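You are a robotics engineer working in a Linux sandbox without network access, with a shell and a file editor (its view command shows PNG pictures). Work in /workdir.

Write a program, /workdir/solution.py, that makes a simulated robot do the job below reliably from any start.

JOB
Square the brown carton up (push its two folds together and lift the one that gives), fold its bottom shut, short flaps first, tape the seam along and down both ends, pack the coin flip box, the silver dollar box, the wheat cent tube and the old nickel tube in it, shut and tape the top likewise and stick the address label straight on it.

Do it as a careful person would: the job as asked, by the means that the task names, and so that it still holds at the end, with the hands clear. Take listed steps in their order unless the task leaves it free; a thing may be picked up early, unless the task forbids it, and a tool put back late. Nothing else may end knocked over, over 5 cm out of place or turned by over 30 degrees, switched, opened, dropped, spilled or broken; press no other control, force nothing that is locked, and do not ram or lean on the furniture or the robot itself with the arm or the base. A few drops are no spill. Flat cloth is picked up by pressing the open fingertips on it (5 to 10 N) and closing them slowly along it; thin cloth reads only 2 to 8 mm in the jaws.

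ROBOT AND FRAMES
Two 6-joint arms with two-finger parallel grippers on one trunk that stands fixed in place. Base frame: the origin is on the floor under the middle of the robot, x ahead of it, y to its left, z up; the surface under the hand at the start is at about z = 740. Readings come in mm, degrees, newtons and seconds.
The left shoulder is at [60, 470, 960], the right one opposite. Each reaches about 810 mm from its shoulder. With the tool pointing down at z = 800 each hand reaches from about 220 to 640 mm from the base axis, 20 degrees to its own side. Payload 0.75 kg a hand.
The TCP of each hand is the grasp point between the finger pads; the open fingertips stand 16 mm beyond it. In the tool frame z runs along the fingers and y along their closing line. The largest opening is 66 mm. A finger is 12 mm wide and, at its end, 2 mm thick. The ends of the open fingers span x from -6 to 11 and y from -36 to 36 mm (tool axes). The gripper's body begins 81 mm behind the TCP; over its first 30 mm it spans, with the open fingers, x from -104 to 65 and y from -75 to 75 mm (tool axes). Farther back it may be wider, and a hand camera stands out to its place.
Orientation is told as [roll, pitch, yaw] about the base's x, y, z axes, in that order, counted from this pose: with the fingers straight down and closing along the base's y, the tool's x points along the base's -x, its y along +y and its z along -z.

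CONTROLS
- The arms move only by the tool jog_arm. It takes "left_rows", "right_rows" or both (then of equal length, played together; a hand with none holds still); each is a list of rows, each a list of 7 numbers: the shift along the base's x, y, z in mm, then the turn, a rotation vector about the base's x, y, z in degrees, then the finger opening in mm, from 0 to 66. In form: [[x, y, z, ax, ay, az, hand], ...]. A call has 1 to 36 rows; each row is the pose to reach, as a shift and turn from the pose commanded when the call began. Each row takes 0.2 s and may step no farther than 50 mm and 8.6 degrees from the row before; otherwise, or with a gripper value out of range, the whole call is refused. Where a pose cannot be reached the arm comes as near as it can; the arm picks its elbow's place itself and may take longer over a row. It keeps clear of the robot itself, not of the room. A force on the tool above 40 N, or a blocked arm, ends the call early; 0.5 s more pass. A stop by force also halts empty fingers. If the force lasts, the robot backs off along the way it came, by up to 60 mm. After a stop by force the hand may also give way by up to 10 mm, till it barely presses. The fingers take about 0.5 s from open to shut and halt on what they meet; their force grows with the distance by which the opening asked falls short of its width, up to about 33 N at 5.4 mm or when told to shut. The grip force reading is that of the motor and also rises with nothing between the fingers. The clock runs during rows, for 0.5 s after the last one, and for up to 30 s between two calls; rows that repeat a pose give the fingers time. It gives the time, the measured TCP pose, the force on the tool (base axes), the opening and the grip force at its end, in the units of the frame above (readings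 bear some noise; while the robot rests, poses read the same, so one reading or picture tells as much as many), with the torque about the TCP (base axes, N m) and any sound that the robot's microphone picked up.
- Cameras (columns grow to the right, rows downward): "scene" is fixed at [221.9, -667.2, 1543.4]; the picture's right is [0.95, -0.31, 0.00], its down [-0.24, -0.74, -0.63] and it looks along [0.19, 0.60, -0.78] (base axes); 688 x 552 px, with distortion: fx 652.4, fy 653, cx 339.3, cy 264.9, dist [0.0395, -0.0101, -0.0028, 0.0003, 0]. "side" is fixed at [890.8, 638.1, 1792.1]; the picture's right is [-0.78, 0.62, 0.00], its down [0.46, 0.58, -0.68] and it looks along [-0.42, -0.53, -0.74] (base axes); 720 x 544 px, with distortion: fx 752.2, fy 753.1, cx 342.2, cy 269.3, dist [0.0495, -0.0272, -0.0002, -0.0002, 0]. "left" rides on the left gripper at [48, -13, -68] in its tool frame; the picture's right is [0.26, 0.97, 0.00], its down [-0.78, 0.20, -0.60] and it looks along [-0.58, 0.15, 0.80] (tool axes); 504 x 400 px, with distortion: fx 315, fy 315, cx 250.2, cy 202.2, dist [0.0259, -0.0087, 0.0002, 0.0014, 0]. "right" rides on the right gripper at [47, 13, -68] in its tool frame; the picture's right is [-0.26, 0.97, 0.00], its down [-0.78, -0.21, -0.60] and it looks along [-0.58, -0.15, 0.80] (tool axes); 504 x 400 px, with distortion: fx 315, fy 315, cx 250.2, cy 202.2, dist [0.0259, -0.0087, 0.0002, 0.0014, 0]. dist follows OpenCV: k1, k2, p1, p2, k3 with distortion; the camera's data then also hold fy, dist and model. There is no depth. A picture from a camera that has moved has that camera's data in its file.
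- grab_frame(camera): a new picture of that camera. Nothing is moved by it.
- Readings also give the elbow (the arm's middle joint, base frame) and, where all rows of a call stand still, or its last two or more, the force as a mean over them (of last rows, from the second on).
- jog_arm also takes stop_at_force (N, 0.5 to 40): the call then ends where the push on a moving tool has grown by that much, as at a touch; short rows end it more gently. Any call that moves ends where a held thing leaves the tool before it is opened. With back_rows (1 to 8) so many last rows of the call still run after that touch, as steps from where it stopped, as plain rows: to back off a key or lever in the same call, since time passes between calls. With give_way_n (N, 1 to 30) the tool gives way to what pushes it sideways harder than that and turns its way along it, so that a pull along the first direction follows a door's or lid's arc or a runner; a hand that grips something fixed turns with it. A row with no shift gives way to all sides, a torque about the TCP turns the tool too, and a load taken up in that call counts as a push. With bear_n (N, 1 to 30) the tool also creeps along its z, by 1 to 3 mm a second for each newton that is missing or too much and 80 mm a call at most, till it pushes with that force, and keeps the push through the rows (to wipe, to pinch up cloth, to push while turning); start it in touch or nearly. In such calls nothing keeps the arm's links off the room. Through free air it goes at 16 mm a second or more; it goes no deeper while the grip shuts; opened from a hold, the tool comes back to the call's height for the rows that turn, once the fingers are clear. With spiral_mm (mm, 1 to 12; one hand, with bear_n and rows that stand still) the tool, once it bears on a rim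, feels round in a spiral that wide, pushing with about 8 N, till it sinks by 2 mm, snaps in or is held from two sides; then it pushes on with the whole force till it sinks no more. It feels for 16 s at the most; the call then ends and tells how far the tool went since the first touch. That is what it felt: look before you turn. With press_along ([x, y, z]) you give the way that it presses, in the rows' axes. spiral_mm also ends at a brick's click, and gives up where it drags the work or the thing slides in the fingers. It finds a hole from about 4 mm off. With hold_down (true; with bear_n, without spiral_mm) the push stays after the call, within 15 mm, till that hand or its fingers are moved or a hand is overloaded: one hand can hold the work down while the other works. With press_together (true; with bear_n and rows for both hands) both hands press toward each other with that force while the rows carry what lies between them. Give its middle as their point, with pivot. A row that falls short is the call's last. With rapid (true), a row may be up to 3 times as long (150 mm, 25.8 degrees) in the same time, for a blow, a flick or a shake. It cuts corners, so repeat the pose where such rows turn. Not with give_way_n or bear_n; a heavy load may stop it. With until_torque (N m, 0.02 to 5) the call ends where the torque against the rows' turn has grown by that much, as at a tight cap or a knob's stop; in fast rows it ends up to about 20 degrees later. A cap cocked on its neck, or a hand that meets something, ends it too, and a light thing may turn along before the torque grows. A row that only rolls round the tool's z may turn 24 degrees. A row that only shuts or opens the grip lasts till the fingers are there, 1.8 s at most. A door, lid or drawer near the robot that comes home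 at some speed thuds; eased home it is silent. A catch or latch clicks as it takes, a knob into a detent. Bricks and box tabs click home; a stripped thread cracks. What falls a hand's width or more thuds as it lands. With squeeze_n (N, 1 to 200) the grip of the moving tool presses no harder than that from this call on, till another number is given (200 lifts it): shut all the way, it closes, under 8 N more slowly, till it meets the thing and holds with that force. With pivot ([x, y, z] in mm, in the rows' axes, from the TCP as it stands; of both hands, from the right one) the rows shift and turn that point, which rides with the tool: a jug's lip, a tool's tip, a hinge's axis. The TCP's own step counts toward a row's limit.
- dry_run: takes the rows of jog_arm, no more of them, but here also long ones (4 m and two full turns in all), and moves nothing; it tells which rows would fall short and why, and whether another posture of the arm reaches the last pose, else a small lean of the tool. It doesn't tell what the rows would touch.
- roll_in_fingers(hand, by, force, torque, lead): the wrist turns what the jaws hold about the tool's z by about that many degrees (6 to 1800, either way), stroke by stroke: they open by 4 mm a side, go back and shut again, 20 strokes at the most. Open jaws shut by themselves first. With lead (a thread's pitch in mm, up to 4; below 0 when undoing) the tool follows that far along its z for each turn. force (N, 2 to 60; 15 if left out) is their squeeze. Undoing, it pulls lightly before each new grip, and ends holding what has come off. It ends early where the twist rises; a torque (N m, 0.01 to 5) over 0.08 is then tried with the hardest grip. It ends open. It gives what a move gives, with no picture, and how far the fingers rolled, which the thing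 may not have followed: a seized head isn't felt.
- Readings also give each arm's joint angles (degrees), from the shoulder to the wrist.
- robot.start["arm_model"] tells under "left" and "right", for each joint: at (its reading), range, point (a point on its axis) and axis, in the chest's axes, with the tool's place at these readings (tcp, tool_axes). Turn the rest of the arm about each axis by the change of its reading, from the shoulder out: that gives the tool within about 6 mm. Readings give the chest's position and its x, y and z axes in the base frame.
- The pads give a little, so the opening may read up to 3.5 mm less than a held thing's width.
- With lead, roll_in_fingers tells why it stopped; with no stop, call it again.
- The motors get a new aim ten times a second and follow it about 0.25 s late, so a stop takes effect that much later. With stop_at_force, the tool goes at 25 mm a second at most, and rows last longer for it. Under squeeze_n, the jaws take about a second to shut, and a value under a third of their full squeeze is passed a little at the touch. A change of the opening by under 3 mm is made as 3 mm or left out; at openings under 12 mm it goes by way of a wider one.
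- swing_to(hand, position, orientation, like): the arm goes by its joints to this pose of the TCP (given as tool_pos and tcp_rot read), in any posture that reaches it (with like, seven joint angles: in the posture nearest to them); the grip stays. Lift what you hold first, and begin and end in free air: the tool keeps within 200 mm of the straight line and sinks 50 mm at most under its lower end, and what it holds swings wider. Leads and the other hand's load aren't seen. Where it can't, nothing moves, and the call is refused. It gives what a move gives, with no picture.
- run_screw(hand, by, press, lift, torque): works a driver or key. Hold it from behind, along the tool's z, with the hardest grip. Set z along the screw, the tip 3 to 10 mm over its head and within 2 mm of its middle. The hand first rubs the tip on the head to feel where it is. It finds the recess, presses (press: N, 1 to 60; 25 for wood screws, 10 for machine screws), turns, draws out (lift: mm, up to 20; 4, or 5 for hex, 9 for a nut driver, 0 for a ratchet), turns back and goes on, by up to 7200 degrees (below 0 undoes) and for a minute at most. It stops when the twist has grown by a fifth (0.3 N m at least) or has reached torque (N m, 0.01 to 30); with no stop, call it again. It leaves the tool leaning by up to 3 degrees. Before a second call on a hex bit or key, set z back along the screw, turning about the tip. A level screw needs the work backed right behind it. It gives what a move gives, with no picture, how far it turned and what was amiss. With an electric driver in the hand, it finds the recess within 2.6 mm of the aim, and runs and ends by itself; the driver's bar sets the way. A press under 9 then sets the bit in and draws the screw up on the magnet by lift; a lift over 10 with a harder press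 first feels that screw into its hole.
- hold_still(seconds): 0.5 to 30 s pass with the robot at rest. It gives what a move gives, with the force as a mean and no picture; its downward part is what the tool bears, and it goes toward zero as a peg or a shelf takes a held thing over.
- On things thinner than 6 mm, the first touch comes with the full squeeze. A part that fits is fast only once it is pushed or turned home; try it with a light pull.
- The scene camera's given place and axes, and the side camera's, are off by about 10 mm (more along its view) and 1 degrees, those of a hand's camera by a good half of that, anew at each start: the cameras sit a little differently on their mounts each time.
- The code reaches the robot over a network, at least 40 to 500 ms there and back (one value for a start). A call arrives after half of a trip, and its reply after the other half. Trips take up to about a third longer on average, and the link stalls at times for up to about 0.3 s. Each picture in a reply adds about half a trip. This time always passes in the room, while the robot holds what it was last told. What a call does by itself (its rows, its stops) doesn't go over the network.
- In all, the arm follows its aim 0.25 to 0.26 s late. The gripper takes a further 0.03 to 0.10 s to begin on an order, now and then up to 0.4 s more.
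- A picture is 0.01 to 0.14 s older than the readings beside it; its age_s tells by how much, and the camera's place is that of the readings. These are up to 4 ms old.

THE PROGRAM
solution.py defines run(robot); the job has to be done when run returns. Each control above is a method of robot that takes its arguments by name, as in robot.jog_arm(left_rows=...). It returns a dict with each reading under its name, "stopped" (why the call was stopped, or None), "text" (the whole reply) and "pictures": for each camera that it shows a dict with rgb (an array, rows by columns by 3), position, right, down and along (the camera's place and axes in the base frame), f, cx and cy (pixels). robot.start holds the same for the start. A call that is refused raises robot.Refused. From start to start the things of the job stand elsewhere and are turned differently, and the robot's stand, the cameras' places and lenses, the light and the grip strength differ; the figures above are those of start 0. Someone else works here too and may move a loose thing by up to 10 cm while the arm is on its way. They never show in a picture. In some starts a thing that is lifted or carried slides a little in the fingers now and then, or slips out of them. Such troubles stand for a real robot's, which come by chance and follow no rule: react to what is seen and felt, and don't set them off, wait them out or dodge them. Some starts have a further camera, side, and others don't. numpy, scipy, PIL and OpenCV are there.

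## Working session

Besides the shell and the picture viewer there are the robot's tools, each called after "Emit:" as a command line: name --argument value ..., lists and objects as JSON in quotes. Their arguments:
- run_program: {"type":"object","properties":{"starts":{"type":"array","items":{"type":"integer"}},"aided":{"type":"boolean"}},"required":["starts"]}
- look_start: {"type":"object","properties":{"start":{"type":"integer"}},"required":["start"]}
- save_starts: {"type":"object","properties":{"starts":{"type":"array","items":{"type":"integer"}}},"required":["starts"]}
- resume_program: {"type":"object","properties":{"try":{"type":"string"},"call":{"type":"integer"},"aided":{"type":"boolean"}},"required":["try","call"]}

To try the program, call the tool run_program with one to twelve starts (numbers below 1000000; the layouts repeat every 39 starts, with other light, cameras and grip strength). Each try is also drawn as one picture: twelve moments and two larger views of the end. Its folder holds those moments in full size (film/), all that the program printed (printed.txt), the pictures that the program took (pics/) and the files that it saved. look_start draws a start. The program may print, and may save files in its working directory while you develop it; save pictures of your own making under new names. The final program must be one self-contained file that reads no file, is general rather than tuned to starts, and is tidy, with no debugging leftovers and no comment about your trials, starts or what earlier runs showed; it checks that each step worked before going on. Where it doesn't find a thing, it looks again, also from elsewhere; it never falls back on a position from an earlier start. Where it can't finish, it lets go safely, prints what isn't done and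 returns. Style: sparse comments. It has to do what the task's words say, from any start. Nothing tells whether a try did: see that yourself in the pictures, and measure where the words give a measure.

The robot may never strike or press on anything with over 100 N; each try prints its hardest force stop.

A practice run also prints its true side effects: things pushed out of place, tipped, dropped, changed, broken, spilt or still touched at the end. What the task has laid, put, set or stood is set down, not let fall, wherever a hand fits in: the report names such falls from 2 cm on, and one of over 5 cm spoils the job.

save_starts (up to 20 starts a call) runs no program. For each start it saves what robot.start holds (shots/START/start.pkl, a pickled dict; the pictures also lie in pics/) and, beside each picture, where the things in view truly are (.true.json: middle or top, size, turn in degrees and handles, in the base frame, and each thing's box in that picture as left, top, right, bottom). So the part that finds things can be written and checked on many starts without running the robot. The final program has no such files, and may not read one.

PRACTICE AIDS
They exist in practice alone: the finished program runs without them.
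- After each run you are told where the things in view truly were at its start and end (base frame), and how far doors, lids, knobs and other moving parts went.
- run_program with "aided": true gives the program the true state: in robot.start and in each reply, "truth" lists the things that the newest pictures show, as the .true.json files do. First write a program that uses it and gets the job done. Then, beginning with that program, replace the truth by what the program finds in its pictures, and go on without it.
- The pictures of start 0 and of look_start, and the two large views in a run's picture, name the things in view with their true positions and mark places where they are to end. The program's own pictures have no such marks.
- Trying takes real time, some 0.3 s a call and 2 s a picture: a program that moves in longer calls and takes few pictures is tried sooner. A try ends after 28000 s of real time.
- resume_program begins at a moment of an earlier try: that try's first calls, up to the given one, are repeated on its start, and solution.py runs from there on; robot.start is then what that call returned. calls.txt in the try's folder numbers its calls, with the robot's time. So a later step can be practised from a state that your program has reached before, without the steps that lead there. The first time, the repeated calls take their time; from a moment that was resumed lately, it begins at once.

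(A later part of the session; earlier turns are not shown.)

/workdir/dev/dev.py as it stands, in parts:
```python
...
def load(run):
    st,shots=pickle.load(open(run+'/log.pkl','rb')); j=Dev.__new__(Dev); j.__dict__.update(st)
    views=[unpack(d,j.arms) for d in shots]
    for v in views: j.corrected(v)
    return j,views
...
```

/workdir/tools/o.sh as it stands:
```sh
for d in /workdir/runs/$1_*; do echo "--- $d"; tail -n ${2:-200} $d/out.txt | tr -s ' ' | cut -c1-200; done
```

```bash
cd /workdir; sh tools/o.sh 085
```

```text
--- /workdir/runs/085_start12
#48 table edge [325.7 0.3 -0.7] m60 err 
#48 leaflet [ 733.1 -223. -4.4] m47 err [-7.1 -8.6 -0.4] 
#48 carton [ 521.9 -227.9 -99. ] m21 err [-2.6 -4.7 -1. ] 
#48 gun [ 456.3 -621.3 5.7] m43 err [-6.7 -2.3 -0.3] 
#48 feeder [660.1 107.9 -31.6] m46 err [ 1.1 -9.1 -1.6] 
#48 board [450.5 118.8 100.6] m37 err [ 1.5 -6.2 -0.4] 
#48 old nickel tube [453.9 97.6 190. 747.7 85. 28. 28. ] m37 err [ 0.9 -6.4 -1. -0.3] 
#48 wheat cent tube [464.9 38.5 11.6 746.6 85. 28. 28. ] m24 err [ 0.9 -6.5 0.6 -1.4] 
#48 coin flip box [395.9 171.5 101.5 748.2 70. 54. 40. ] m46 err [ 1.9 -5.5 0.5 0.2] 
#48 silver dollar box [486.3 188.4 100.8 747.8 54. 54. 26. ] m43 err [ 2.3 -7.6 -0.2 -0.2] 
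SAVED 0 call 48 t 104.1 == 0 survey done, real 165
#53 carton [ 522.4 -228.7 -99.1] m20 err [-2.1 -5.5 -1.1] 
#60 carton [ 450.5 -258.6 -99.8] m17 err [-3.8 -4.5 -0.8] 
#68 carton [ 448.7 -256.9 -99.8] m15 err [-5.6 -2.8 -0.8] 
 opened [ -5.9 -126.1 126.4] [ 0.3 -2.4 4.8]
#81 carton [ 478.7 -203.5 -98. ] m10 err [ 0.8 -9.1 -1. ] 
#81 sleeve [ 489.2 -129.2 -98. 0. ] true m10 ([487.0, -120.0, 742.0], -97.0, 0) 7.1 172.9 7.1
 TROUBLE go_on the carton does not stay square
#91 carton [ 479.6 -204.2 -97.8] m9 err [ 1.7 -9.8 -0.8] 
#91 sleeve [ 489.7 -129.9 -97.8 0. ] true m9 ([487.0, -120.0, 742.0], -97.0, 0) 7.1 172.9 7.1
#96 carton [ 480.1 -187.6 -98.1] m10 err [ 2.2 6.8 -1.1] 
#101 carton [ 476.9 -214.6 -98.1] m10 err [ -1. -20.2 -1.1] 
#106 carton [ 476.9 -215. -98.4] m10 err [ -0.9 -20.5 -1.4] 
#113 carton [ 448.5 -240.7 -97.5] m16 err [-1.1 -3.4 0.5] 
#118 carton [ 447.3 -238.9 -98.7] m17 err [-2.3 -1.6 -0.7] 
#125 carton [ 449.1 -270.1 -99. ] m18 err [-3.5 -3.8 -1. ] 
#133 carton [ 447.8 -270.3 -98.3] m17 err [-4.8 -4.1 -0.3] 
 opened [-12.3 -85.5 122.9] [ 5.2 -0.5 5. ]
#147 sleeve [ 472.2 -139.4 -99.7 12.8] true m20 ([475.0, -134.0, 742.0], -99.0, 0) 10.4 169.6 10.4
 TROUBLE go_on the carton does not stay square
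#157 sleeve [ 472.1 -139.5 -99.8 12.9] true m20 ([475.0, -134.0, 742.0], -99.0, 0) 10.4 169.6 10.4
 opened [-14.7 -84.5 123.7] [ 1.8 -1.8 3.4]
#175 sleeve [ 470.7 -132.8 -100.4 81.9] true m19 ([472.0, -130.0, 742.0], -100.0, 0) 82.9 97.1 82.9
#192 box [ 448.4 -181. 125.8 96.8 -2.7 -0.1 0.1 -4.1] m22 true l0(-5,-5,0) r1(-1,-8,0) n0(-1,-4,0) f0(-5,-8,0)
SAVED 1 call 192 t 515.8 == 1 square_up done, real 503
#203 TEXT right hand out of reach, approached as far as the arm can: row 9 (row 9: the arm would meet the other arm; short by 3.0 mm and 2.0 degrees)
 TROUBLE shut_short_flaps the arm fell short of its way
#219 box [ 442.5 -173.4 125.6 90.7 3.3 12.4 -1.5 -3.7] m24 true l5(-5,-5,0) r15(-2,-8,0) n0(-2,-4,0) f0(-5,-7,0)
#230 box [ 443.6 -173.2 125.7 92.7 4.8 63.5 0.7 -4.2] m26 true l5(-4,-4,0) r64(-1,-8,0) n0(-1,-4,0) f0(-5,-8,0)
#241 box [ 444.2 -171. 124.9 92.7 60.5 63. -1.4 -3. ] m26 true l64(-4,-4,0) r64(-1,-6,0) n-1(-1,-4,0) f-0(-4,-7,0)
#245 STOP stopped in row 7 (right hand): the held thing left the tool; the commanded pose is now the measured one
#252 box [ 437.8 -163.3 123.9 92.7 102.1 63.1 -0.9 -3.3] m24 true l103(-5,-4,0) r64(-1,-7,0) n-1(-2,-3,0) f-0(-4,-7,0)
#262 box [ 445.3 -173.8 124.1 92.3 84. 92.3 -0.3 -2.6] m26 true l86(-5,-4,0) r94(-1,-8,0) n-1(-1,-4,0) f-0(-4,-7,0)
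#286 box [ 445.6 -174.9 124. 93.5 85.4 97.1 87.6 88.2] m25 true l90(-6,-6,0) r91(-2,-7,0) n90(-2,-5,0) f90(-7,-9,0)
#291 gun [ 458. -622. 6.] m44 err [-5. -3. 0.] 
 grip r 22.0 10.6N grip r 21.9 24.7N gun in hand [-9. 46.5] 20.308943
 true gun tilt (93, 0)
 heard 6 0
 at left wall err [-0.8 -0.4 1.9] 311
 heard 11 0
 heard 11 1
#321 gun [ 470.3 -621.2 6.6] m46 err [-4.7 -4.2 -0.4] 
#328 box [ 446.9 -173. 124.2 93.8 90. 90. 90. 90. ] m32 true l90(-4,-4,0) r91(-1,-5,0) n90(-1,-3,0) f90(-5,-6,0)
 tape [nan nan nan nan]
 tape [81. 84. 86. 86. 85. 86. 84. 84. 86. 86. 85. 85. 85. 85. 83. 85. 86. 84. 86. 85. 84.]
 tape [96. 94. 93. 92.]
SAVED 2 call 328 t 872.1 == 2 close done, real 603
#335 STOP stopped in row 20 (left hand): the force on the tool passed its limit at 40 N (the readings are from after the stop); the commanded pose is now the me
 TROUBLE flip stopped in row 20 (left hand): the force on the tool passed its limit at 40 N (the readings are from after the stop); the commanded pose is now the measured one
#355 box [ 433.9 -179. 127.3 90.2 90. 90. 90. 90. ] m10 true r90(0,-4,162) n90(1,-2,170)
#371 box [ 455.8 -161. 126.7 90.2 0.1 -5.5 134.8 103.3] m15 true l-0(-3,-21,15) r0(1,-25,16) f1(-4,48,96)
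SAVED 3 call 371 t 997.1 == 3 turn_over done, real 185
#376 old nickel tube [454.4 97.8 10.4 748. 85. 28. 28. ] m35 err [ 1.4 -7.2 -0.6 0. ] 
 grip l 27.6 25.5N #390 old nickel tube [399.7 81.8 81.2 747.7 85. 28. 28. ] m24 err [ 1.7 -5.2 0.2 -0.3] 
 grip r 27.6 24.8N check box [ 459. -160.2 127. 92.7 8.3 -3.9 136.3 105.3] 26.525114
 inside old nickel tube 0
 TROUBLE pack_good the old nickel tube is not seen in the carton
#424 box MISSED [407.1 -59.6 183. 90.4 28.1 61.2 103.7 102.2] m3 {'name': 'brown carton', 'centre': [216.0, -118.0, 860.0], 'size': [220.0, 96.0, 4.0], 'yaw': 90.0, 'tilt': 154, 'foot_top_z': [838.0, 
 TROUBLE pack_good the carton is not to be seen
#445 box MISSED [ 317. -114.5 89.6 89.2 66. 115.2 123.5 66.9] m3 {'name': 'brown carton', 'centre': [216.0, -118.0, 860.0], 'size': [220.0, 96.0, 4.0], 'yaw': 90.0, 'tilt': 154, 'foot_top_z': [838.0, 
 TROUBLE pack_good the carton is not to be seen
#466 box MISSED [406.4 -58.3 184.7 91.1 28. 60.4 104.9 65.2] m3 {'name': 'brown carton', 'centre': [216.0, -118.0, 860.0], 'size': [220.0, 96.0, 4.0], 'yaw': 90.0, 'tilt': 154, 'foot_top_z': [838.0, 8
 TROUBLE pack_good the carton is not to be seen
#487 box MISSED [405.6 -57.4 183.2 91.5 29.2 61. 106.6 65.2] m3 {'name': 'brown carton', 'centre': [216.0, -118.0, 860.0], 'size': [220.0, 96.0, 4.0], 'yaw': 90.0, 'tilt': 154, 'foot_top_z': [838.0, 8
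 TROUBLE pack_good the carton is not to be seen
#508 box MISSED [ 320.8 -116.9 93.1 89.2 5. 112.5 126. -26.2] m1 {'name': 'brown carton', 'centre': [216.0, -118.0, 860.0], 'size': [220.0, 96.0, 4.0], 'yaw': 90.0, 'tilt': 154, 'foot_top_z': [838.0, 
 TROUBLE pack_good the carton is not to be seen
#529 box MISSED [317. -70.9 92.8 88.7 -0.6 34.6 102.6 43.3] m3 {'name': 'brown carton', 'centre': [216.0, -118.0, 860.0], 'size': [220.0, 96.0, 4.0], 'yaw': 90.0, 'tilt': 154, 'foot_top_z': [838.0, 88
 TROUBLE pack_good the carton is not to be seen
_good, name, along, 0, tries=7, then=self.make_ready)
 ~~~~~~~~~~~~^^^^^^^^^^^^^^^^^^^^^^^^^^^^^^^^^^^^^^^^^^^^^^^^^^^^^^^^^^^^^^^
 File "/workdir/dev/sol.py", line 1726, in attempt
 then()
 ~~~~^^
 File "/workdir/dev/sol.py", line 2156, in make_ready
 self.look_again()
 ~~~~~~~~~~~~~~~^^
 File "/workdir/dev/sol.py", line 1947, in look_again
 self.see_box(self.box)
 ~~~~~~~~~~~~^^^^^^^^^^
 File "/workdir/dev/dev.py", line 63, in see_box
 try: V=super().see_box(expected,arms,**k)
 ~~~~~~~~~~~~~~~^^^^^^^^^^^^^^^^^^^
 File "/workdir/dev/sol.py", line 1608, in see_box
 raise Failed('the carton is not to be seen')
sol.Failed: the carton is not to be seen

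doubts [] times {'swing_to': [8.0, 11.0, 9.0, 0.0], 'jog_arm': [312.0, 1513.0, 1394.0, 823.0], 'grab_frame': [209.0, 230.0, 0.0, 0.0]}
--- /workdir/runs/085_start7
#48 table edge [227.2 -0.4 1. ] m60 err 
#48 leaflet [ 631.5 -259.1 3.3] m50 err [ 3.5 10.2 1.3] 
#48 carton [ 423.7 -273.4 -102.2] m18 err [5.5 6.7 0.8] 
#48 gun [ 334. -635.2 14.1] m40 err [12. 3.8 2.1] 
#48 feeder [584.1 50.2 21.8] m49 err [ 0.1 10.2 0.8] 
#48 board [381.8 123.9 171.2] m35 err [-1.2 6.9 1.2] 
#48 old nickel tube [359.9 127.7 82.6 746.3 85. 28. 28. ] m40 err [-1.1 6.7 2.6 -1.7] 
#48 wheat cent tube [300. 136.9 82.6 744.8 85. 28. 28. ] m28 err [-2. 4.9 2.6 -3.2] 
#48 coin flip box [449.7 157.7 -8.7 746.6 70. 54. 40. ] m45 err [-1.3 7.7 1.3 -1.4] 
#48 silver dollar box [435.6 66.6 -8.4 746.9 54. 54. 26. ] m41 err [-0.4 7.6 1.6 -1.1] 
SAVED 0 call 48 t 98.4 == 0 survey done, real 167
#56 carton [ 424.2 -271.3 -102.4] m16 err [6.1 8.7 0.6] 
 opened [ -14.6 -112.2 124.1] [17.9 9.5 6.6]
#70 carton [ 453.7 -210.6 -104.6] m19 err [5.4 7.5 1.4] 
#70 sleeve [ 472.6 -138. -104.6 0. ] true m19 ([469.0, -146.0, 742.0], -106.0, 0) 2.0 178.0 2.0
 TROUBLE go_on the carton does not stay square
#80 carton [ 454.1 -210.5 -104.7] m19 err [5.8 7.6 1.3] 
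#80 sleeve [ 473.2 -137.9 -104.7 0. ] true m19 ([469.0, -146.0, 742.0], -106.0, 0) 2.0 178.0 2.0
#85 carton [ 453.6 -210.7 -104.6] m19 err [5.3 7.4 1.4] 
#92 carton [ 411.7 -254.4 -105.4] m20 err [5.3 6.7 0.6] 
#100 carton [ 410.9 -252.5 -105.7] m18 err [4.6 8.6 0.3] 
 opened [-22.9 -83.2 124. ] [ 2.3 -1.8 4.5]
#114 sleeve [ 439.9 -195.4 -96.1 86.1] true m15 ([436.0, -203.0, 742.0], -97.0, 0) 85.2 94.8 85.2
#131 box [ 429.3 -158. 126. 93.7 -0.1 -2.5 1.5 -3.8] m20 true l0(3,4,0) r1(6,7,0) n0(2,7,0) f1(6,3,0)
SAVED 1 call 131 t 348.3 == 1 square_up done, real 290
#142 box [ 434.1 -154.9 124.7 92.6 -1.3 62.3 1.9 -5.5] m23 true l0(2,5,0) r64(6,7,0) n0(3,9,0) f-1(4,5,0)
#153 box [ 433.3 -152.9 123.5 92. 62.8 62.8 -0.3 -5.8] m25 true l65(2,4,0) r64(5,7,0) n-2(2,8,0) f-1(5,4,0)
#157 STOP stopped in row 6 (right hand): the held thing left the tool; the commanded pose is now the measured one
#164 box [ 428. -141.5 123.1 92.7 99.8 62.3 -0.6 -5.3] m23 true l102(2,4,0) r64(5,7,0) n-1(3,8,0) f-1(4,4,0)
#168 STOP stopped in row 6 (right hand): the held thing left the tool; the commanded pose is now the measured one
#175 box [ 433.5 -150.5 123.2 92. 83.6 89.5 -0.3 -6.1] m26 true l86(3,4,0) r92(6,7,0) n-1(3,8,0) f-1(6,5,0)
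#200 box [ 434.1 -152.8 123.1 92.8 93.4 98.5 88.3 88.8] m23 true l90(0,2,0) r90(3,8,0) n90(1,7,0) f90(2,4,0)
#205 gun [ 334.2 -635. 13.9] m42 err [12.2 4. 1.9] 
 grip r 22.1 10.7N grip r 21.8 32.6N gun in hand [-9.3 47.9] 13.345971
 true gun tilt (94, 0)
 heard 6 0
 at left wall err [2.9 1.4 3.3] 225
 heard 12 0
 heard 12 1
#235 gun [ 339. -634.6 13.1] m43 err [12. 4.4 1.1] 
#242 box [ 433. -150.4 122.4 94. 90. 90. 90. 90. ] m31 true l90(3,5,0) r90(6,9,0) n90(6,10,0) f90(3,5,0)
 tape [36. 34. 24. 26.]
 tape [85. 84. 86. 85. 85. 86. 84. 87. 85. 84. 85. 87. 86. 86. 87. 89. 88. 85. 87. 88. 88.]
 tape [74. 71. 70. 70.]
SAVED 2 call 242 t 629.8 == 2 close done, real 495
#257 box [ 421.3 -163.5 125.5 87.8 -0.3 -3.9 1.4 -4.1] m22 true l-0(2,6,0) r0(6,6,0) n1(3,7,0) f0(5,4,0)
SAVED 3 call 257 t 679.3 == 3 turn_over done, real 76
#262 old nickel tube [360.4 128.1 81.3 746.6 85. 28. 28. ] m38 err [-0.6 7.1 1.3 -1.4] 
 grip l 27.6 33.3N #276 old nickel tube [360.2 102.1 60.4 747.1 85. 28. 28. ] m34 err [ 0.2 7.1 1.4 -0.9] 
 grip r 27.6 32.9N check box [ 423.2 -161.8 127.3 90.4 -0.3 -2.8 1.5 -0.5] 22.9602
 inside old nickel tube 0
 TROUBLE pack_good the old nickel tube is not seen in the carton
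#299 box [ 421. -163.4 125.6 87.6 0.1 -3.8 2. -4.6] m22 true l-0(3,5,0) r0(6,6,0) n1(3,7,0) f-0(5,4,0)
 inside old nickel tube 0
#308 old nickel tube [301.5 137.3 81.5 747.1 85. 28. 28. ] m26 err [-168.5 329.3 50.5 0.1] 
#314 old nickel tube [301. 137.6 261.8 746.5 85. 28. 28. ] m25 err [-169. 329.6 50.8 -0.5] 
 grip r 27.4 33.7N check box [ 422.8 -162.1 126.6 90.2 -0.5 -3.2 1.7 -1.4] 22.30597
 inside old nickel tube 0
 TROUBLE pack_good the old nickel tube is not seen in the carton
#337 box [ 420.3 -163.4 125.6 87.7 -0.3 -3.8 2. -5. ] m22 true l-0(3,4,0) r0(6,5,0) n1(4,6,0) f-0(6,3,0)
 inside old nickel tube 0
#346 old nickel tube [147.5 272.2 89.7 746.1 85. 28. 28. ] m10 err [-322.5 464.2 58.7 -0.9] MISSED
#352 old nickel tube [492. 418.5 88.1 744.6 85. 28. 28. ] m14 err [ 22. 610.5 57.1 -2.4] 
#357 old nickel tube [400.5 361.7 1.6 746.2 85. 28. 28. ] m16 err [-69.5 553.7 -29.4 -0.8] 
 TROUBLE pack_good the old nickel tube has been moved
#370 box [ 420.7 -163.6 125.7 87.8 -0.5 -3.4 1.8 -4.9] m22 true l-0(3,4,0) r0(6,6,0) n1(3,7,0) f-0(5,4,0)
#375 old nickel tube [324.4 511.6 93.9 748.4 85. 28. 28. ] m12 err [-145.6 703.6 62.9 1.4] MISSED
#381 old nickel tube [268.8 474.3 94.7 743.9 85. 28. 28. ] m5 err [-201.2 666.3 63.7 -3.1] MISSED
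#387 old nickel tube [185.9 487. 91.9 740.3 85. 28. 28. ] m18 err [-284.1 679. 60.9 -6.7] 
 TROUBLE pack_good the old nickel tube has been moved
#397 box [ 420.4 -163.3 125.7 87.6 -0. -4.6 2.1 -3.8] m22 true l-0(3,4,0) r0(6,5,0) n1(3,7,0) f-0(6,4,0)
#398 TEXT left hand out of reach, approached as far as the arm can: row 20 (row 20: the arm would meet the robot's body; short by 17.0 mm and 3.0 degrees)
 TROUBLE pack_good the arm fell short of its way
#411 box [ 420.8 -163.1 125.9 88.1 -0. -4. 1.4 -4.5] m22 true l-0(3,4,0) r0(6,6,0) n1(4,7,0) f-0(6,4,0)
#412 TEXT left hand out of reach, approached as far as the arm can: row 20 (row 20: the arm would meet the robot's body; short by 17.0 mm and 3.0 degrees)
 TROUBLE pack_good the arm fell short of its way
#425 box [ 420.8 -163.2 125.8 87.8 -0.1 -4.6 1.9 -4.3] m22 true l-0(3,4,0) r0(6,6,0) n1(3,7,0) f-0(6,4,0)
#426 TEXT left hand out of reach, approached as far as the arm can: row 20 (row 20: the arm would meet the robot's body; short by 17.0 mm and 3.0 degrees)
 TROUBLE pack_good the arm fell short of its way
^^^^^^^^^^^^^^^^
 File "/workdir/dev/sol.py", line 1693, in approach
 self.travel(arm, way)
 ~~~~~~~~~~~^^^^^^^^^^
 File "/workdir/dev/sol.py", line 344, in travel
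 self.play({arm: self.joint_steps(arm, self.route(arm, target))}, rest)
 ~~~~~~~~~^^^^^^^^^^^^^^^^^^^^^^^^^^^^^^^^^^^^^^^^^^^^^^^^^^^^^^^^^^^^^
 File "/workdir/dev/sol.py", line 416, in play
 self.check(reply, list(steps))
 ~~~~~~~~~~^^^^^^^^^^^^^^^^^^^^
 File "/workdir/dev/dev.py", line 37, in check
 super().check(reply,arms)
 ~~~~~~~~~~~~~^^^^^^^^^^^^
 File "/workdir/dev/sol.py", line 433, in check
 raise Failed(stopped or 'the arm fell short of its way')
sol.Failed: the arm fell short of its way

doubts [] times {'swing_to': [9.0, 10.0, 9.0, 0.0], 'jog_arm': [255.0, 1164.0, 1032.0, 642.0], 'grab_frame': [162.0, 187.0, 0.0, 0.0]}
```

View /workdir/runs/085_start12/film.png

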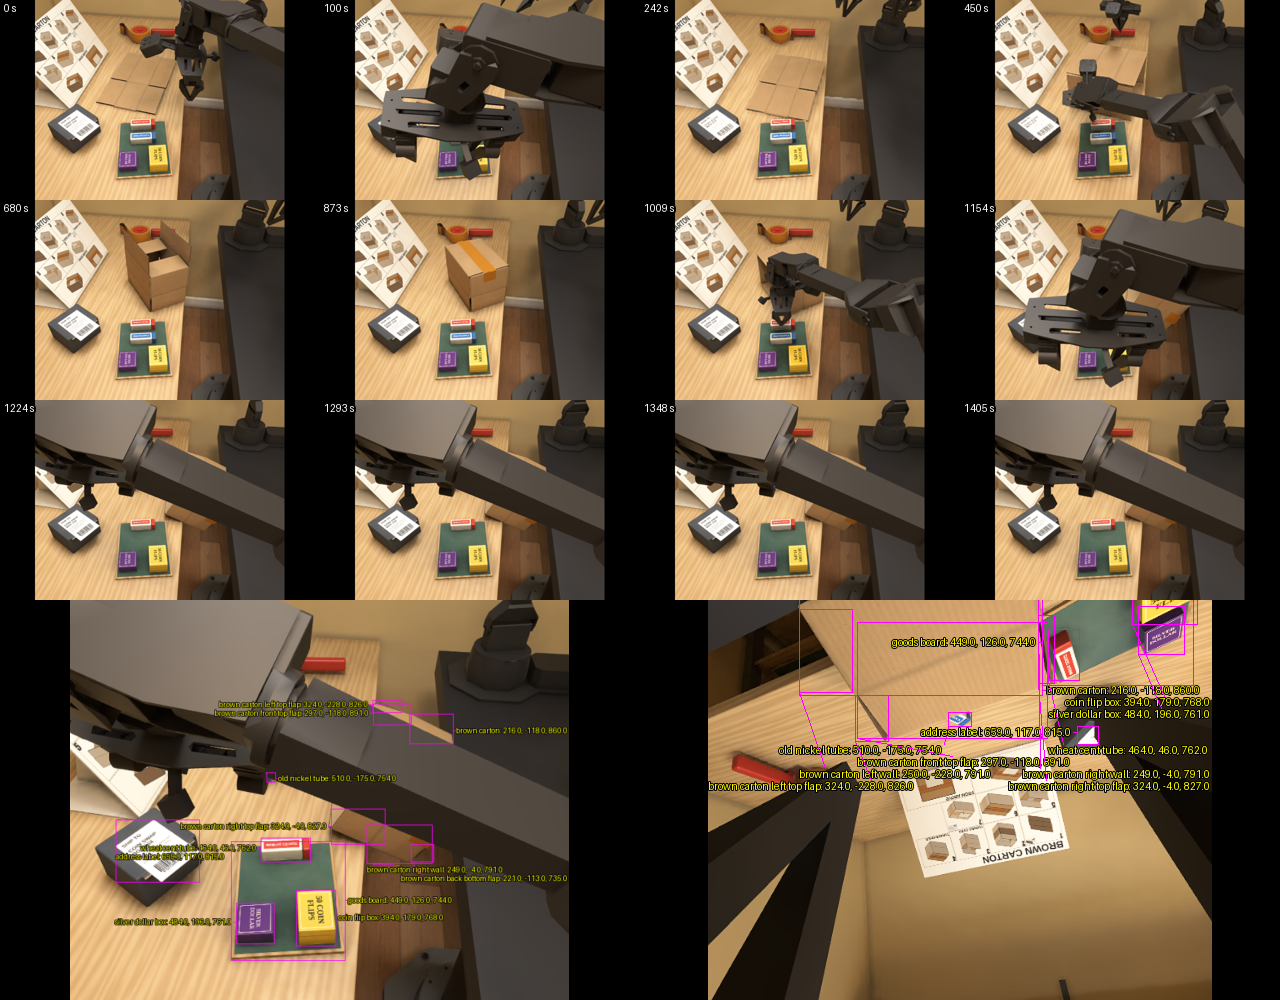

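```bash
cd /workdir; cat tools/shots.py tools/rests.py; sed -n 325,375p runs/085_start12/calls.txt | cut -c1-150
```

```text
"""shots.py run n1 n2 ...: montage of logged pictures"""
import sys; sys.path.insert(0,'/workdir/dev')
import os; os.chdir('/tmp')
from dev import *
ims=[]
for arg in sys.argv[1:]:
    if 'start' in arg: S=pickle.load(open(f'/workdir/runs/{arg}/log.pkl','rb'))[1]; continue
    n,*crop=arg.split(':'); d=min(S,key=lambda d:abs(d['n']-int(n))); im=cv2.imdecode(d['rgb'],1)
    if crop: x,y,w=map(int,crop[0].split(',')); im=im[y:y+w*4//5,x:x+w]
    im=cv2.resize(im,(500,400),interpolation=cv2.INTER_CUBIC); cv2.putText(im,f"{d['n']} {d['name']}",(4,14),0,.5,(255,255,0),1); ims.append(im)
while len(ims)%3: ims.append(0*ims[0])
cv2.imwrite('/workdir/v/a.jpg',np.vstack([np.hstack(ims[i:i+3]) for i in range(0,len(ims),3)])[...,::-1])
"""rests.py run n0 n1: wanted pose, push and error at the end of each move"""
import sys,pickle; sys.path.insert(0,'/workdir/dev')
import os; os.chdir('/tmp')
from dev import *
A=Rig(Fake(0)); f=open(f'/workdir/runs/{sys.argv[1]}/rests.pkl','rb'); az=float(sys.argv[4]) if sys.argv[4:] else 0
while 1:
    try: d=pickle.load(f)
    except EOFError: break
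    if int(sys.argv[2])<=d['n']<=int(sys.argv[3]):
        a=getattr(A,d['arm']); T=about(2,az)
        print(d['n'],d['arm'][0],'rows',d['rows'],a.links(d['goal'])[0],'push',d['push'][:3]@T,'err',d['err']@T,'dq',d['read']+d['offset']-d['goal'],'free',(a.links(d['goal']+a.aim(d['goal'],0,d['push'])-a.aim(d['goal'],0,0*d['push']))[0]-a.links(d['goal'])[0])@T)
325 872.1 s jog_arm
326 872.5 s grab_frame
327 873.0 s grab_frame
328 873.6 s grab_frame
329 881.2 s jog_arm
330 882.9 s jog_arm
331 885.8 s jog_arm
332 887.4 s jog_arm
333 889.7 s jog_arm
334 898.0 s jog_arm
335 902.7 s jog_arm
336 904.2 s jog_arm
337 906.3 s jog_arm
338 907.4 s swing_to
339 909.1 s jog_arm
340 911.0 s jog_arm
341 912.1 s swing_to
342 917.2 s jog_arm
343 919.1 s jog_arm
344 922.6 s jog_arm
345 924.3 s jog_arm
346 929.2 s jog_arm
347 929.5 s grab_frame
348 932.5 s jog_arm
349 932.8 s grab_frame
350 933.4 s grab_frame
351 934.0 s grab_frame
352 941.7 s jog_arm
353 942.1 s grab_frame
354 942.6 s grab_frame
355 943.2 s grab_frame
356 951.5 s jog_arm
357 953.2 s jog_arm
358 956.1 s jog_arm
359 957.6 s jog_arm
360 959.9 s jog_arm
361 968.1 s jog_arm
362 976.2 s jog_arm
363 978.5 s jog_arm
364 980.4 s jog_arm
365 986.5 s jog_arm
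366 986.9 s grab_frame
367 992.0 s jog_arm
368 997.1 s jog_arm
369 997.5 s grab_frame
370 998.1 s grab_frame
371 998.7 s grab_frame
372 1005.9 s jog_arm
373 1007.6 s jog_arm
374 1008.0 s grab_frame
375 1008.6 s grab_frame
```

```bash
cd /workdir; python3 tools/shots.py 085_start12 326 327 347 349 350 353 366 369 370; python3 tools/rests.py 085_start12 329 365 124 | cut -c1-190;  python3 tools/rests.py 085_start7 243 252 122 | cut -c1-190
```

```text
329 l rows None [331.4 -50.6 963.7] push [0. 0. 0.] err [-0.3  0.3  0.1] dq [ 0.   0.1 -0.4  1.1  0.3 -0.9] free [0. 0. 0.]
330 l rows None [331.4 -50.6 963.7] push [0. 0. 0.] err [-0.8 -1.  -1.3] dq [ 0.   0.2 -0.2  0.6 -0.1 -0.4] free [-0.  0.  0.]
331 r rows None [ 503.1 -334.7  963.7] push [0. 0. 0.] err [ 0.9 -0.2  1.5] dq [ 0.2 -0.1 -0.3 -0.3  0.2  0.5] free [0. 0. 0.]
332 r rows None [ 503.1 -334.7  963.7] push [0. 0. 0.] err [ 0.8 -0.9  0.5] dq [ 0.1 -0.1  0.2  0.3 -0.3  0.1] free [0. 0. 0.]
333 l rows None [337.  -58.8 838.7] push [0. 0. 0.] err [0.4 0.2 0.1] dq [ 0.   0.   0.1 -0.1  0.3  0.2] free [-0.  0.  0.]
333 r rows None [ 497.5 -326.5  838.7] push [0. 0. 0.] err [-0.1  0.2  1.1] dq [-0.  -0.2  0.2  0.1 -0.   0. ] free [-0. -0.  0.]
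334 l rows None [334.  -95.1 873. ] push [-13.   -0.7   0.5] err [ 0.  -1.3 -0.5] dq [ 0.1  0.   0.1 -0.3 -0.   0.3] free [ -6.8 -14.    9.1]
334 r rows None [ 471.4 -306.6  873. ] push [13.   0.7  0.5] err [1.4 0.5 0.3] dq [ 0.1 -0.1  0.2  0.2  0.1  0.2] free [35.4 -1.5 -1.2]
335 l rows None [378.7 -10.6 883.9] push [0. 0. 0.] err [-44.9  15.  -57.5] dq [ -2.1  13.9 -12.4  -5.1   0.7   5. ] free [-0. -0.  0.]
335 r rows None [ 565.  -287.   883.9] push [0. 0. 0.] err [ 36.6   1.8 -64.3] dq [ 3.4  4.   7.1  5.4 -7.4 -9.3] free [0. 0. 0.]
336 l rows None [391.3 -56.1 826.4] push [0. 0. 0.] err [-0.4  2.8  1. ] dq [-0.3 -0.  -0.  -0.3  0.1  0.3] free [ 0. -0.  0.]
337 l rows None [388.8 -29.9 900.8] push [0. 0. 0.] err [-0.2  4.7  1.9] dq [-0.4 -0.1  0.2 -1.2  0.2  1.1] free [0. 0. 0.]
339 r rows None [ 543.  -257.7  819.7] push [0. 0. 0.] err [-2.8  1.4 -0.6] dq [-0.4  0.   0.2  0.2  0.1 -0.4] free [0. 0. 0.]
340 r rows None [ 543.6 -283.7  894.5] push [0. 0. 0.] err [ 2.1  1.1 -2.9] dq [ 0.1  0.3  0.3  0.3  0.1 -0.2] free [0. 0. 0.]
342 l rows None [ 414.5  409.6 1124.9] push [0. 0. 0.] err [-0.  -0.5 -0.6] dq [ 0.  -0.   0.1  0.  -0.2 -0.2] free [-0. -0.  0.]
343 l rows None [ 414.5  409.6 1124.9] push [0. 0. 0.] err [ 0.3 -0.4  1.9] dq [ 0.1 -0.2 -0.1  0.  -0.1 -0.2] free [-0. -0.  0.]
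344 r rows None [ 348.5 -514.  1077.9] push [0. 0. 0.] err [ 1.4 -0.8 -1.4] dq [0.2 0.1 0.2 0.1 0.  0.1] free [-0. -0.  0.]
345 r rows None [ 348.5 -514.  1077.9] push [0. 0. 0.] err [ 1.  -0.1 -1.7] dq [ 0.2  0.   0.2 -0.1  0.   0.3] free [0. 0. 0.]
346 l rows None [ 137.1   10.1 1170.1] push [0. 0. 0.] err [ 0.6  0.  -0.3] dq [-0.1 -0.1  0.3  0.2 -0.1 -0.2] free [ 0. -0.  0.]
348 r rows None [ 388.4 -321.6 1154.6] push [0. 0. 0.] err [-0.8  0.1  0.9] dq [-0.2 -0.1 -0.1  0.1 -0.  -0.1] free [0. 0. 0.]
352 l rows None [ 389.   265.6 1226.5] push [0. 0. 0.] err [-0.8  1.1 -0.1] dq [-0.2 -0.2  0.3  0.1 -0.3  0.1] free [-0. -0. -0.]
356 l rows None [311.9 -63.1 963.7] push [0. 0. 0.] err [ 0.9  0.2 -0.5] dq [ 0.  -0.1  0.2  0.   0.1 -0.2] free [-0.  0.  0.]
357 l rows None [311.9 -63.1 963.7] push [0. 0. 0.] err [ 1.1  0.1 -1.1] dq [ 0.  -0.1  0.3 -0.3  0.   0.3] free [-0.  0.  0.]
358 r rows None [ 498.8 -337.5  963.7] push [0. 0. 0.] err [-0.4  0.9  1. ] dq [-0.  -0.2 -0.2 -0.5  0.2  0.3] free [-0. -0.  0.]
359 r rows None [ 498.8 -337.5  963.7] push [0. 0. 0.] err [-0.3 -0.2  1.5] dq [-0.  -0.  -0.2  0.1  0.2  0.2] free [-0. -0.  0.]
360 l rows None [317.9 -71.  838.7] push [0. 0. 0.] err [0.4 2.  0.6] dq [-0.2 -0.   0.1 -0.3  0.2  0.4] free [0. 0. 0.]
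360 r rows None [ 492.7 -329.5  838.7] push [0. 0. 0.] err [ 0.2 -0.2  0.4] dq [-0.  -0.1  0.2  0.4 -0.1 -0.2] free [-0. -0.  0.]
361 l rows None [338.6 -91.7 871.2] push [-13.   -0.7   0.5] err [-4.5  7.8 21.9] dq [-0.6 -1.5 -0.6 -0.7  0.4  0.5] free [ -6.7 -13.4   9.2]
361 r rows None [ 476.  -303.2  871.2] push [13.   0.7  0.5] err [-2.2 -0.4  4.3] dq [-0.4 -0.2 -0.2  0.4  0.6  0.5] free [36.2 -1.6 -1.2]
362 l rows None [377.9  -9.5 892.5] push [0. 0. 0.] err [ 0.8  1.4 -0.4] dq [-0.2 -0.1  0.1  0.2 -0.1 -0.3] free [-0. -0.  0.]
362 r rows None [ 565.8 -288.1  892.5] push [0. 0. 0.] err [ 1.5 -0.5 -0.5] dq [ 0.1  0.3 -0.4  0.   0.4  0.1] free [0. 0. 0.]
363 l rows None [373.1  -3.1 943.7] push [0. 0. 0.] err [0.3 1.3 0.4] dq [-0.1 -0.   0.1 -0.3  0.2  0.2] free [0. 0. 0.]
363 r rows None [ 570.6 -294.5  943.7] push [0. 0. 0.] err [ 2.  -0.8  0.3] dq [ 0.2  0.1 -0.1  0.1  0.1 -0. ] free [ 0. -0.  0.]
364 l rows None [373.1  -3.1 943.7] push [0. 0. 0.] err [0.6 0.6 0. ] dq [-0.  -0.1  0.2 -0.3  0.   0.5] free [ 0.  0. -0.]
364 r rows None [ 570.6 -294.5  943.7] push [0. 0. 0.] err [ 1.4 -0.9  2.3] dq [ 0.2  0.  -0.5  0.   0.4  0.4] free [0. 0. 0.]
365 l rows None [ 175.2  -18.4 1154.1] push [0. 0. 0.] err [ 1.2 -1.3  3.5] dq [ 0.1 -0.5  0.1  0.  -0.  -0. ] free [ 0. -0.  0.]
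243 l rows None [321.3 -24.5 963.7] push [0. 0. 0.] err [ 0.7 -1.6  0.5] dq [ 0.2 -0.2  0.1  0.3  0.1 -0. ] free [-0.  0.  0.]
244 l rows None [321.3 -24.5 963.7] push [0. 0. 0.] err [ 1.7 -2.4 -3.6] dq [ 0.2  0.   0.2  1.  -0.1 -0.8] free [-0.  0.  0.]
245 r rows None [ 484.1 -313.8  963.7] push [0. 0. 0.] err [0.1 0.7 0.8] dq [-0.  -0.1 -0.1 -0.2  0.2  0.1] free [ 0. -0.  0.]
246 r rows None [ 484.1 -313.8  963.7] push [0. 0. 0.] err [ 0.3  0.1 -0.8] dq [-0.   0.1  0.2  0.3 -0.1 -0.2] free [ 0. -0.  0.]
247 l rows None [326.7 -32.9 838.7] push [0. 0. 0.] err [ 0.8 -1.9 -0. ] dq [ 0.2 -0.1  0.2  0.2  0.   0. ] free [ 0.  0. -0.]
247 r rows None [ 478.8 -305.4  838.7] push [0. 0. 0.] err [-1.1  0.1  1.4] dq [-0.2 -0.1 -0.   0.   0.1  0.2] free [-0. -0.  0.]
248 l rows None [314.4 -83.6 874.3] push [-13.   -1.1   0.5] err [-0.1  1.2  1. ] dq [-0.1 -0.1 -0.2  1.  -0.3 -1.1] free [ -6.8 -14.4   9.1]
248 r rows None [ 451.7 -295.1  874.3] push [13.   1.1  0.5] err [-4.1  1.4  0.2] dq [-0.7  0.1  0.2  0.3  0.3  0.1] free [33.9  1.3 -1.1]
249 l rows None [364.5   3.4 875.4] push [0. 0. 0.] err [ 0.4 -0.4  0.6] dq [ 0.1 -0.1 -0.   0.6  0.1 -0.4] free [ 0.  0. -0.]
249 r rows None [ 549.2 -270.9  875.4] push [0. 0. 0.] err [ 1.1 -0.3  0.2] dq [ 0.1 -0.   0.1  0.1 -0.   0.1] free [-0.  0. -0.]
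250 l rows None [358.1  11.9 943.7] push [0. 0. 0.] err [ 0.5 -1.4 -0.4] dq [ 0.1 -0.1  0.1 -0.  -0.2  0.1] free [ 0. -0.  0.]
250 r rows None [ 555.6 -279.5  943.7] push [0. 0. 0.] err [ 0.  -0.1  0.1] dq [-0.   0.1 -0.2  0.1  0.2  0.2] free [-0. -0.  0.]
251 l rows None [358.1  11.9 943.7] push [0. 0. 0.] err [ 1.  -1.1 -0.5] dq [ 0.2 -0.1  0.1  0.5  0.  -0.3] free [ 0. -0.  0.]
251 r rows None [ 555.6 -279.5  943.7] push [0. 0. 0.] err [-0.2 -0.   0.9] dq [-0.   0.1 -0.2  0.   0.3  0.2] free [0. 0. 0.]
252 l rows None [ 161.3   -1.5 1154.1] push [0. 0. 0.] err [ 0.9 -1.3  1.6] dq [ 0.2 -0.4  0.2 -0.3 -0.1  0.1] free [ 0. -0.  0.]
```

View /workdir/v/a.jpg

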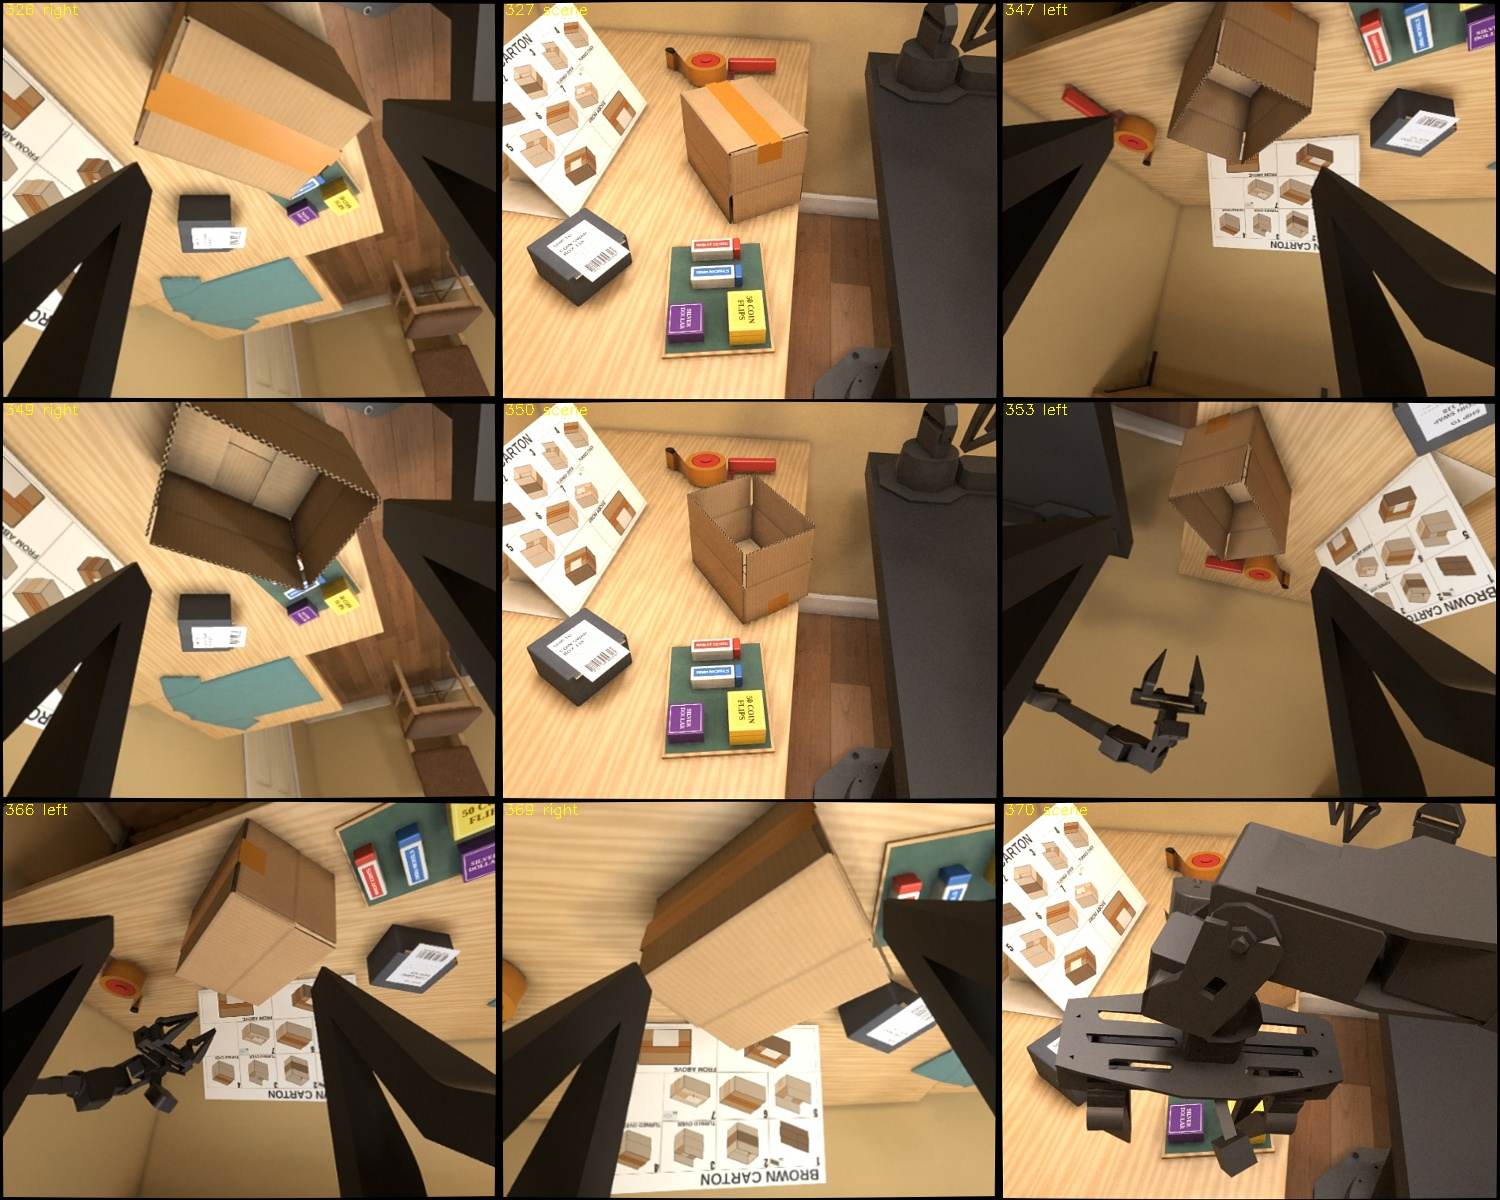

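```bash
cd /workdir; python3 - <<'E'
import pickle
S=pickle.load(open('runs/085_start7/log.pkl','rb'))[1] if 0 else None
E
python3 tools/shots.py 085_start7 283 289 302 306 327 340; sed -n 1,80p src/b_see.py; grep -n "GOODS =" -A5 src/c_fit.py
```

```text
# ---------------------------------------------------------------- cameras

class View:
    """An undistorted picture, where it was taken from, and where the arms were."""

    BINS = 12

    def __init__(self, name, picture, rig):
        self.name = name
        self.K = np.array([[picture['f'], 0, picture['cx']], [0, picture.get('fy', picture['f']), picture['cy']], [0, 0, 1]])
        self.rgb = cv2.undistort(np.ascontiguousarray(picture['rgb']), self.K, vec(*picture.get('dist', [0] * 5)))
        self.size = vec(*self.rgb.shape[1::-1])
        self.arm = next((arm for arm in rig.arms if arm.name == name), None)
        self.postures = {arm: (arm.read, arm.opening) for arm in rig.arms}
        u, _, v = np.linalg.svd(np.stack([picture[k] for k in ('right', 'down', 'along')], 1))
        self.base = self.arm.read_pose if self.arm else (vec(*picture['position']), np.eye(3))
        self.mount = (picture['position'] - self.base[0]) @ self.base[1], self.base[1].T @ u @ v
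        self.eye, self.axes = self.placed(np.zeros(12))
        self.wood = vec(190, 145, 100)
        self.cache = {}

    def placed(self, fix):
        """The camera's pose, given six joint offsets and the shift and turn of its mount."""
        p, R = self.arm.links(self.postures[self.arm][0] + fix[:6])[:2] if self.arm else self.base
        return p + R @ (self.mount[0] + fix[6:9]), R @ turned(fix[9:]) @ self.mount[1]

    def pixels(self, points):
        """Columns and rows of points; those outside the picture fall on its border."""
        y = (points - self.eye) @ (self.axes @ self.K.T)
        uv = np.where(y[..., 2:] > 20, y[..., :2] / np.maximum(y[..., 2:], 20), 0)
        uv = np.rint(np.clip(uv, 0, self.size - 1)).astype(np.int32)
        return uv[..., 1], uv[..., 0]

    @property
    def clear(self):
        """Pixels that no arm covers."""
        if 'clear' not in self.cache:
            mask = np.zeros(self.rgb.shape[:2], np.uint8)
            mask[6:-6, 6:-6] = 1
            for arm, (read, opening) in self.postures.items():
                if arm is self.arm:
                    p, R = arm.links(read + arm.offset)[:2]
                    for s in (-1, 1):
                        corners = [(x, s * (opening / 2 + y), z) for xs, ys, z in FINGER_OUTLINE for x in xs for y in ys]
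                        y = (p + np.array(corners) @ R.T - self.eye) @ (self.axes @ self.K.T)
                        cv2.fillConvexPoly(mask, cv2.convexHull((y[:, :2] / np.maximum(y[:, 2:], 3)).astype(np.int32)), 0)
                    continue
                centres, radii = arm.balls(read + arm.offset, opening, loaded=False)
                for y, r in zip((centres - self.eye) @ (self.axes @ self.K.T), radii):
                    if y[2] > r:
                        cv2.circle(mask, (y[:2] / y[2]).astype(int).tolist(), int(r * self.K[0, 0] / y[2]), 0, -1)
            self.cache['clear'] = cv2.erode(mask, np.ones((5, 5)))
        return self.cache['clear']

    def edges(self, blur):
        """How much more clearly than usual an edge runs through each pixel, in each of BINS directions."""
        if blur not in self.cache:
            if blur:
                maps = [cv2.GaussianBlur(m.astype(np.float32), (0, 0), blur) * blur ** 0.5 for m in self.edges(0)]
            else:
                image = cv2.GaussianBlur(np.log(self.rgb + np.float32(20)), (0, 0), 0.9) @ CONTRASTS
                gx, gy = (cv2.Sobel(image, cv2.CV_32F, 1 - i, i, scale=1 / 8) for i in (0, 1))
                xx, xy, yy = (gx * gx).sum(2), (gx * gy).sum(2), (gy * gy).sum(2)
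                normals = [(float(sin(a)), float(cos(a))) for a in np.arange(self.BINS) * 180 / self.BINS]
                across = [np.sqrt(np.maximum(s * s * xx - 2 * s * c * xy + c * c * yy, 0)) for s, c in normals]
                grain, maps = np.median(across[0]), []
                for i, e in enumerate(across):
                    sharp = np.maximum(e - 1.5 * across[i - self.BINS // 2] - 0.6 * cv2.GaussianBlur(e, (0, 0), 3)
                                       - 0.5 * grain, 0)
                    sharp = 100 * sharp / (sharp + 0.008)
                    maps.append((sharp - cv2.blur(sharp, (25, 25)) - 2) * self.clear)
            self.cache[blur] = np.clip(np.rint(maps), -127, 127).astype(np.int8)
        return self.cache[blur]

    def colour(self, name, blur):
        """How much of a colour there is round each pixel, from -25 to 75."""
        if (name, blur) not in self.cache:
            smooth = cv2.GaussianBlur(self.rgb, (0, 0), 0.8) / self.wood.astype(np.float32)
            mask = (COLOURS[name](*np.moveaxis(smooth, 2, 0)) * np.float32(100) - 25) * self.clear
            self.cache[name, blur] = cv2.GaussianBlur(mask, (0, 0), blur + 0.5).astype(np.int8)
251:GOODS = {'old nickel tube': ('blue', (85, 28, 28)), 'wheat cent tube': ('red', (85, 28, 28)),
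252-         'coin flip box': ('yellow', (70, 54, 40)), 'silver dollar box': ('purple', (54, 54, 26))}
```

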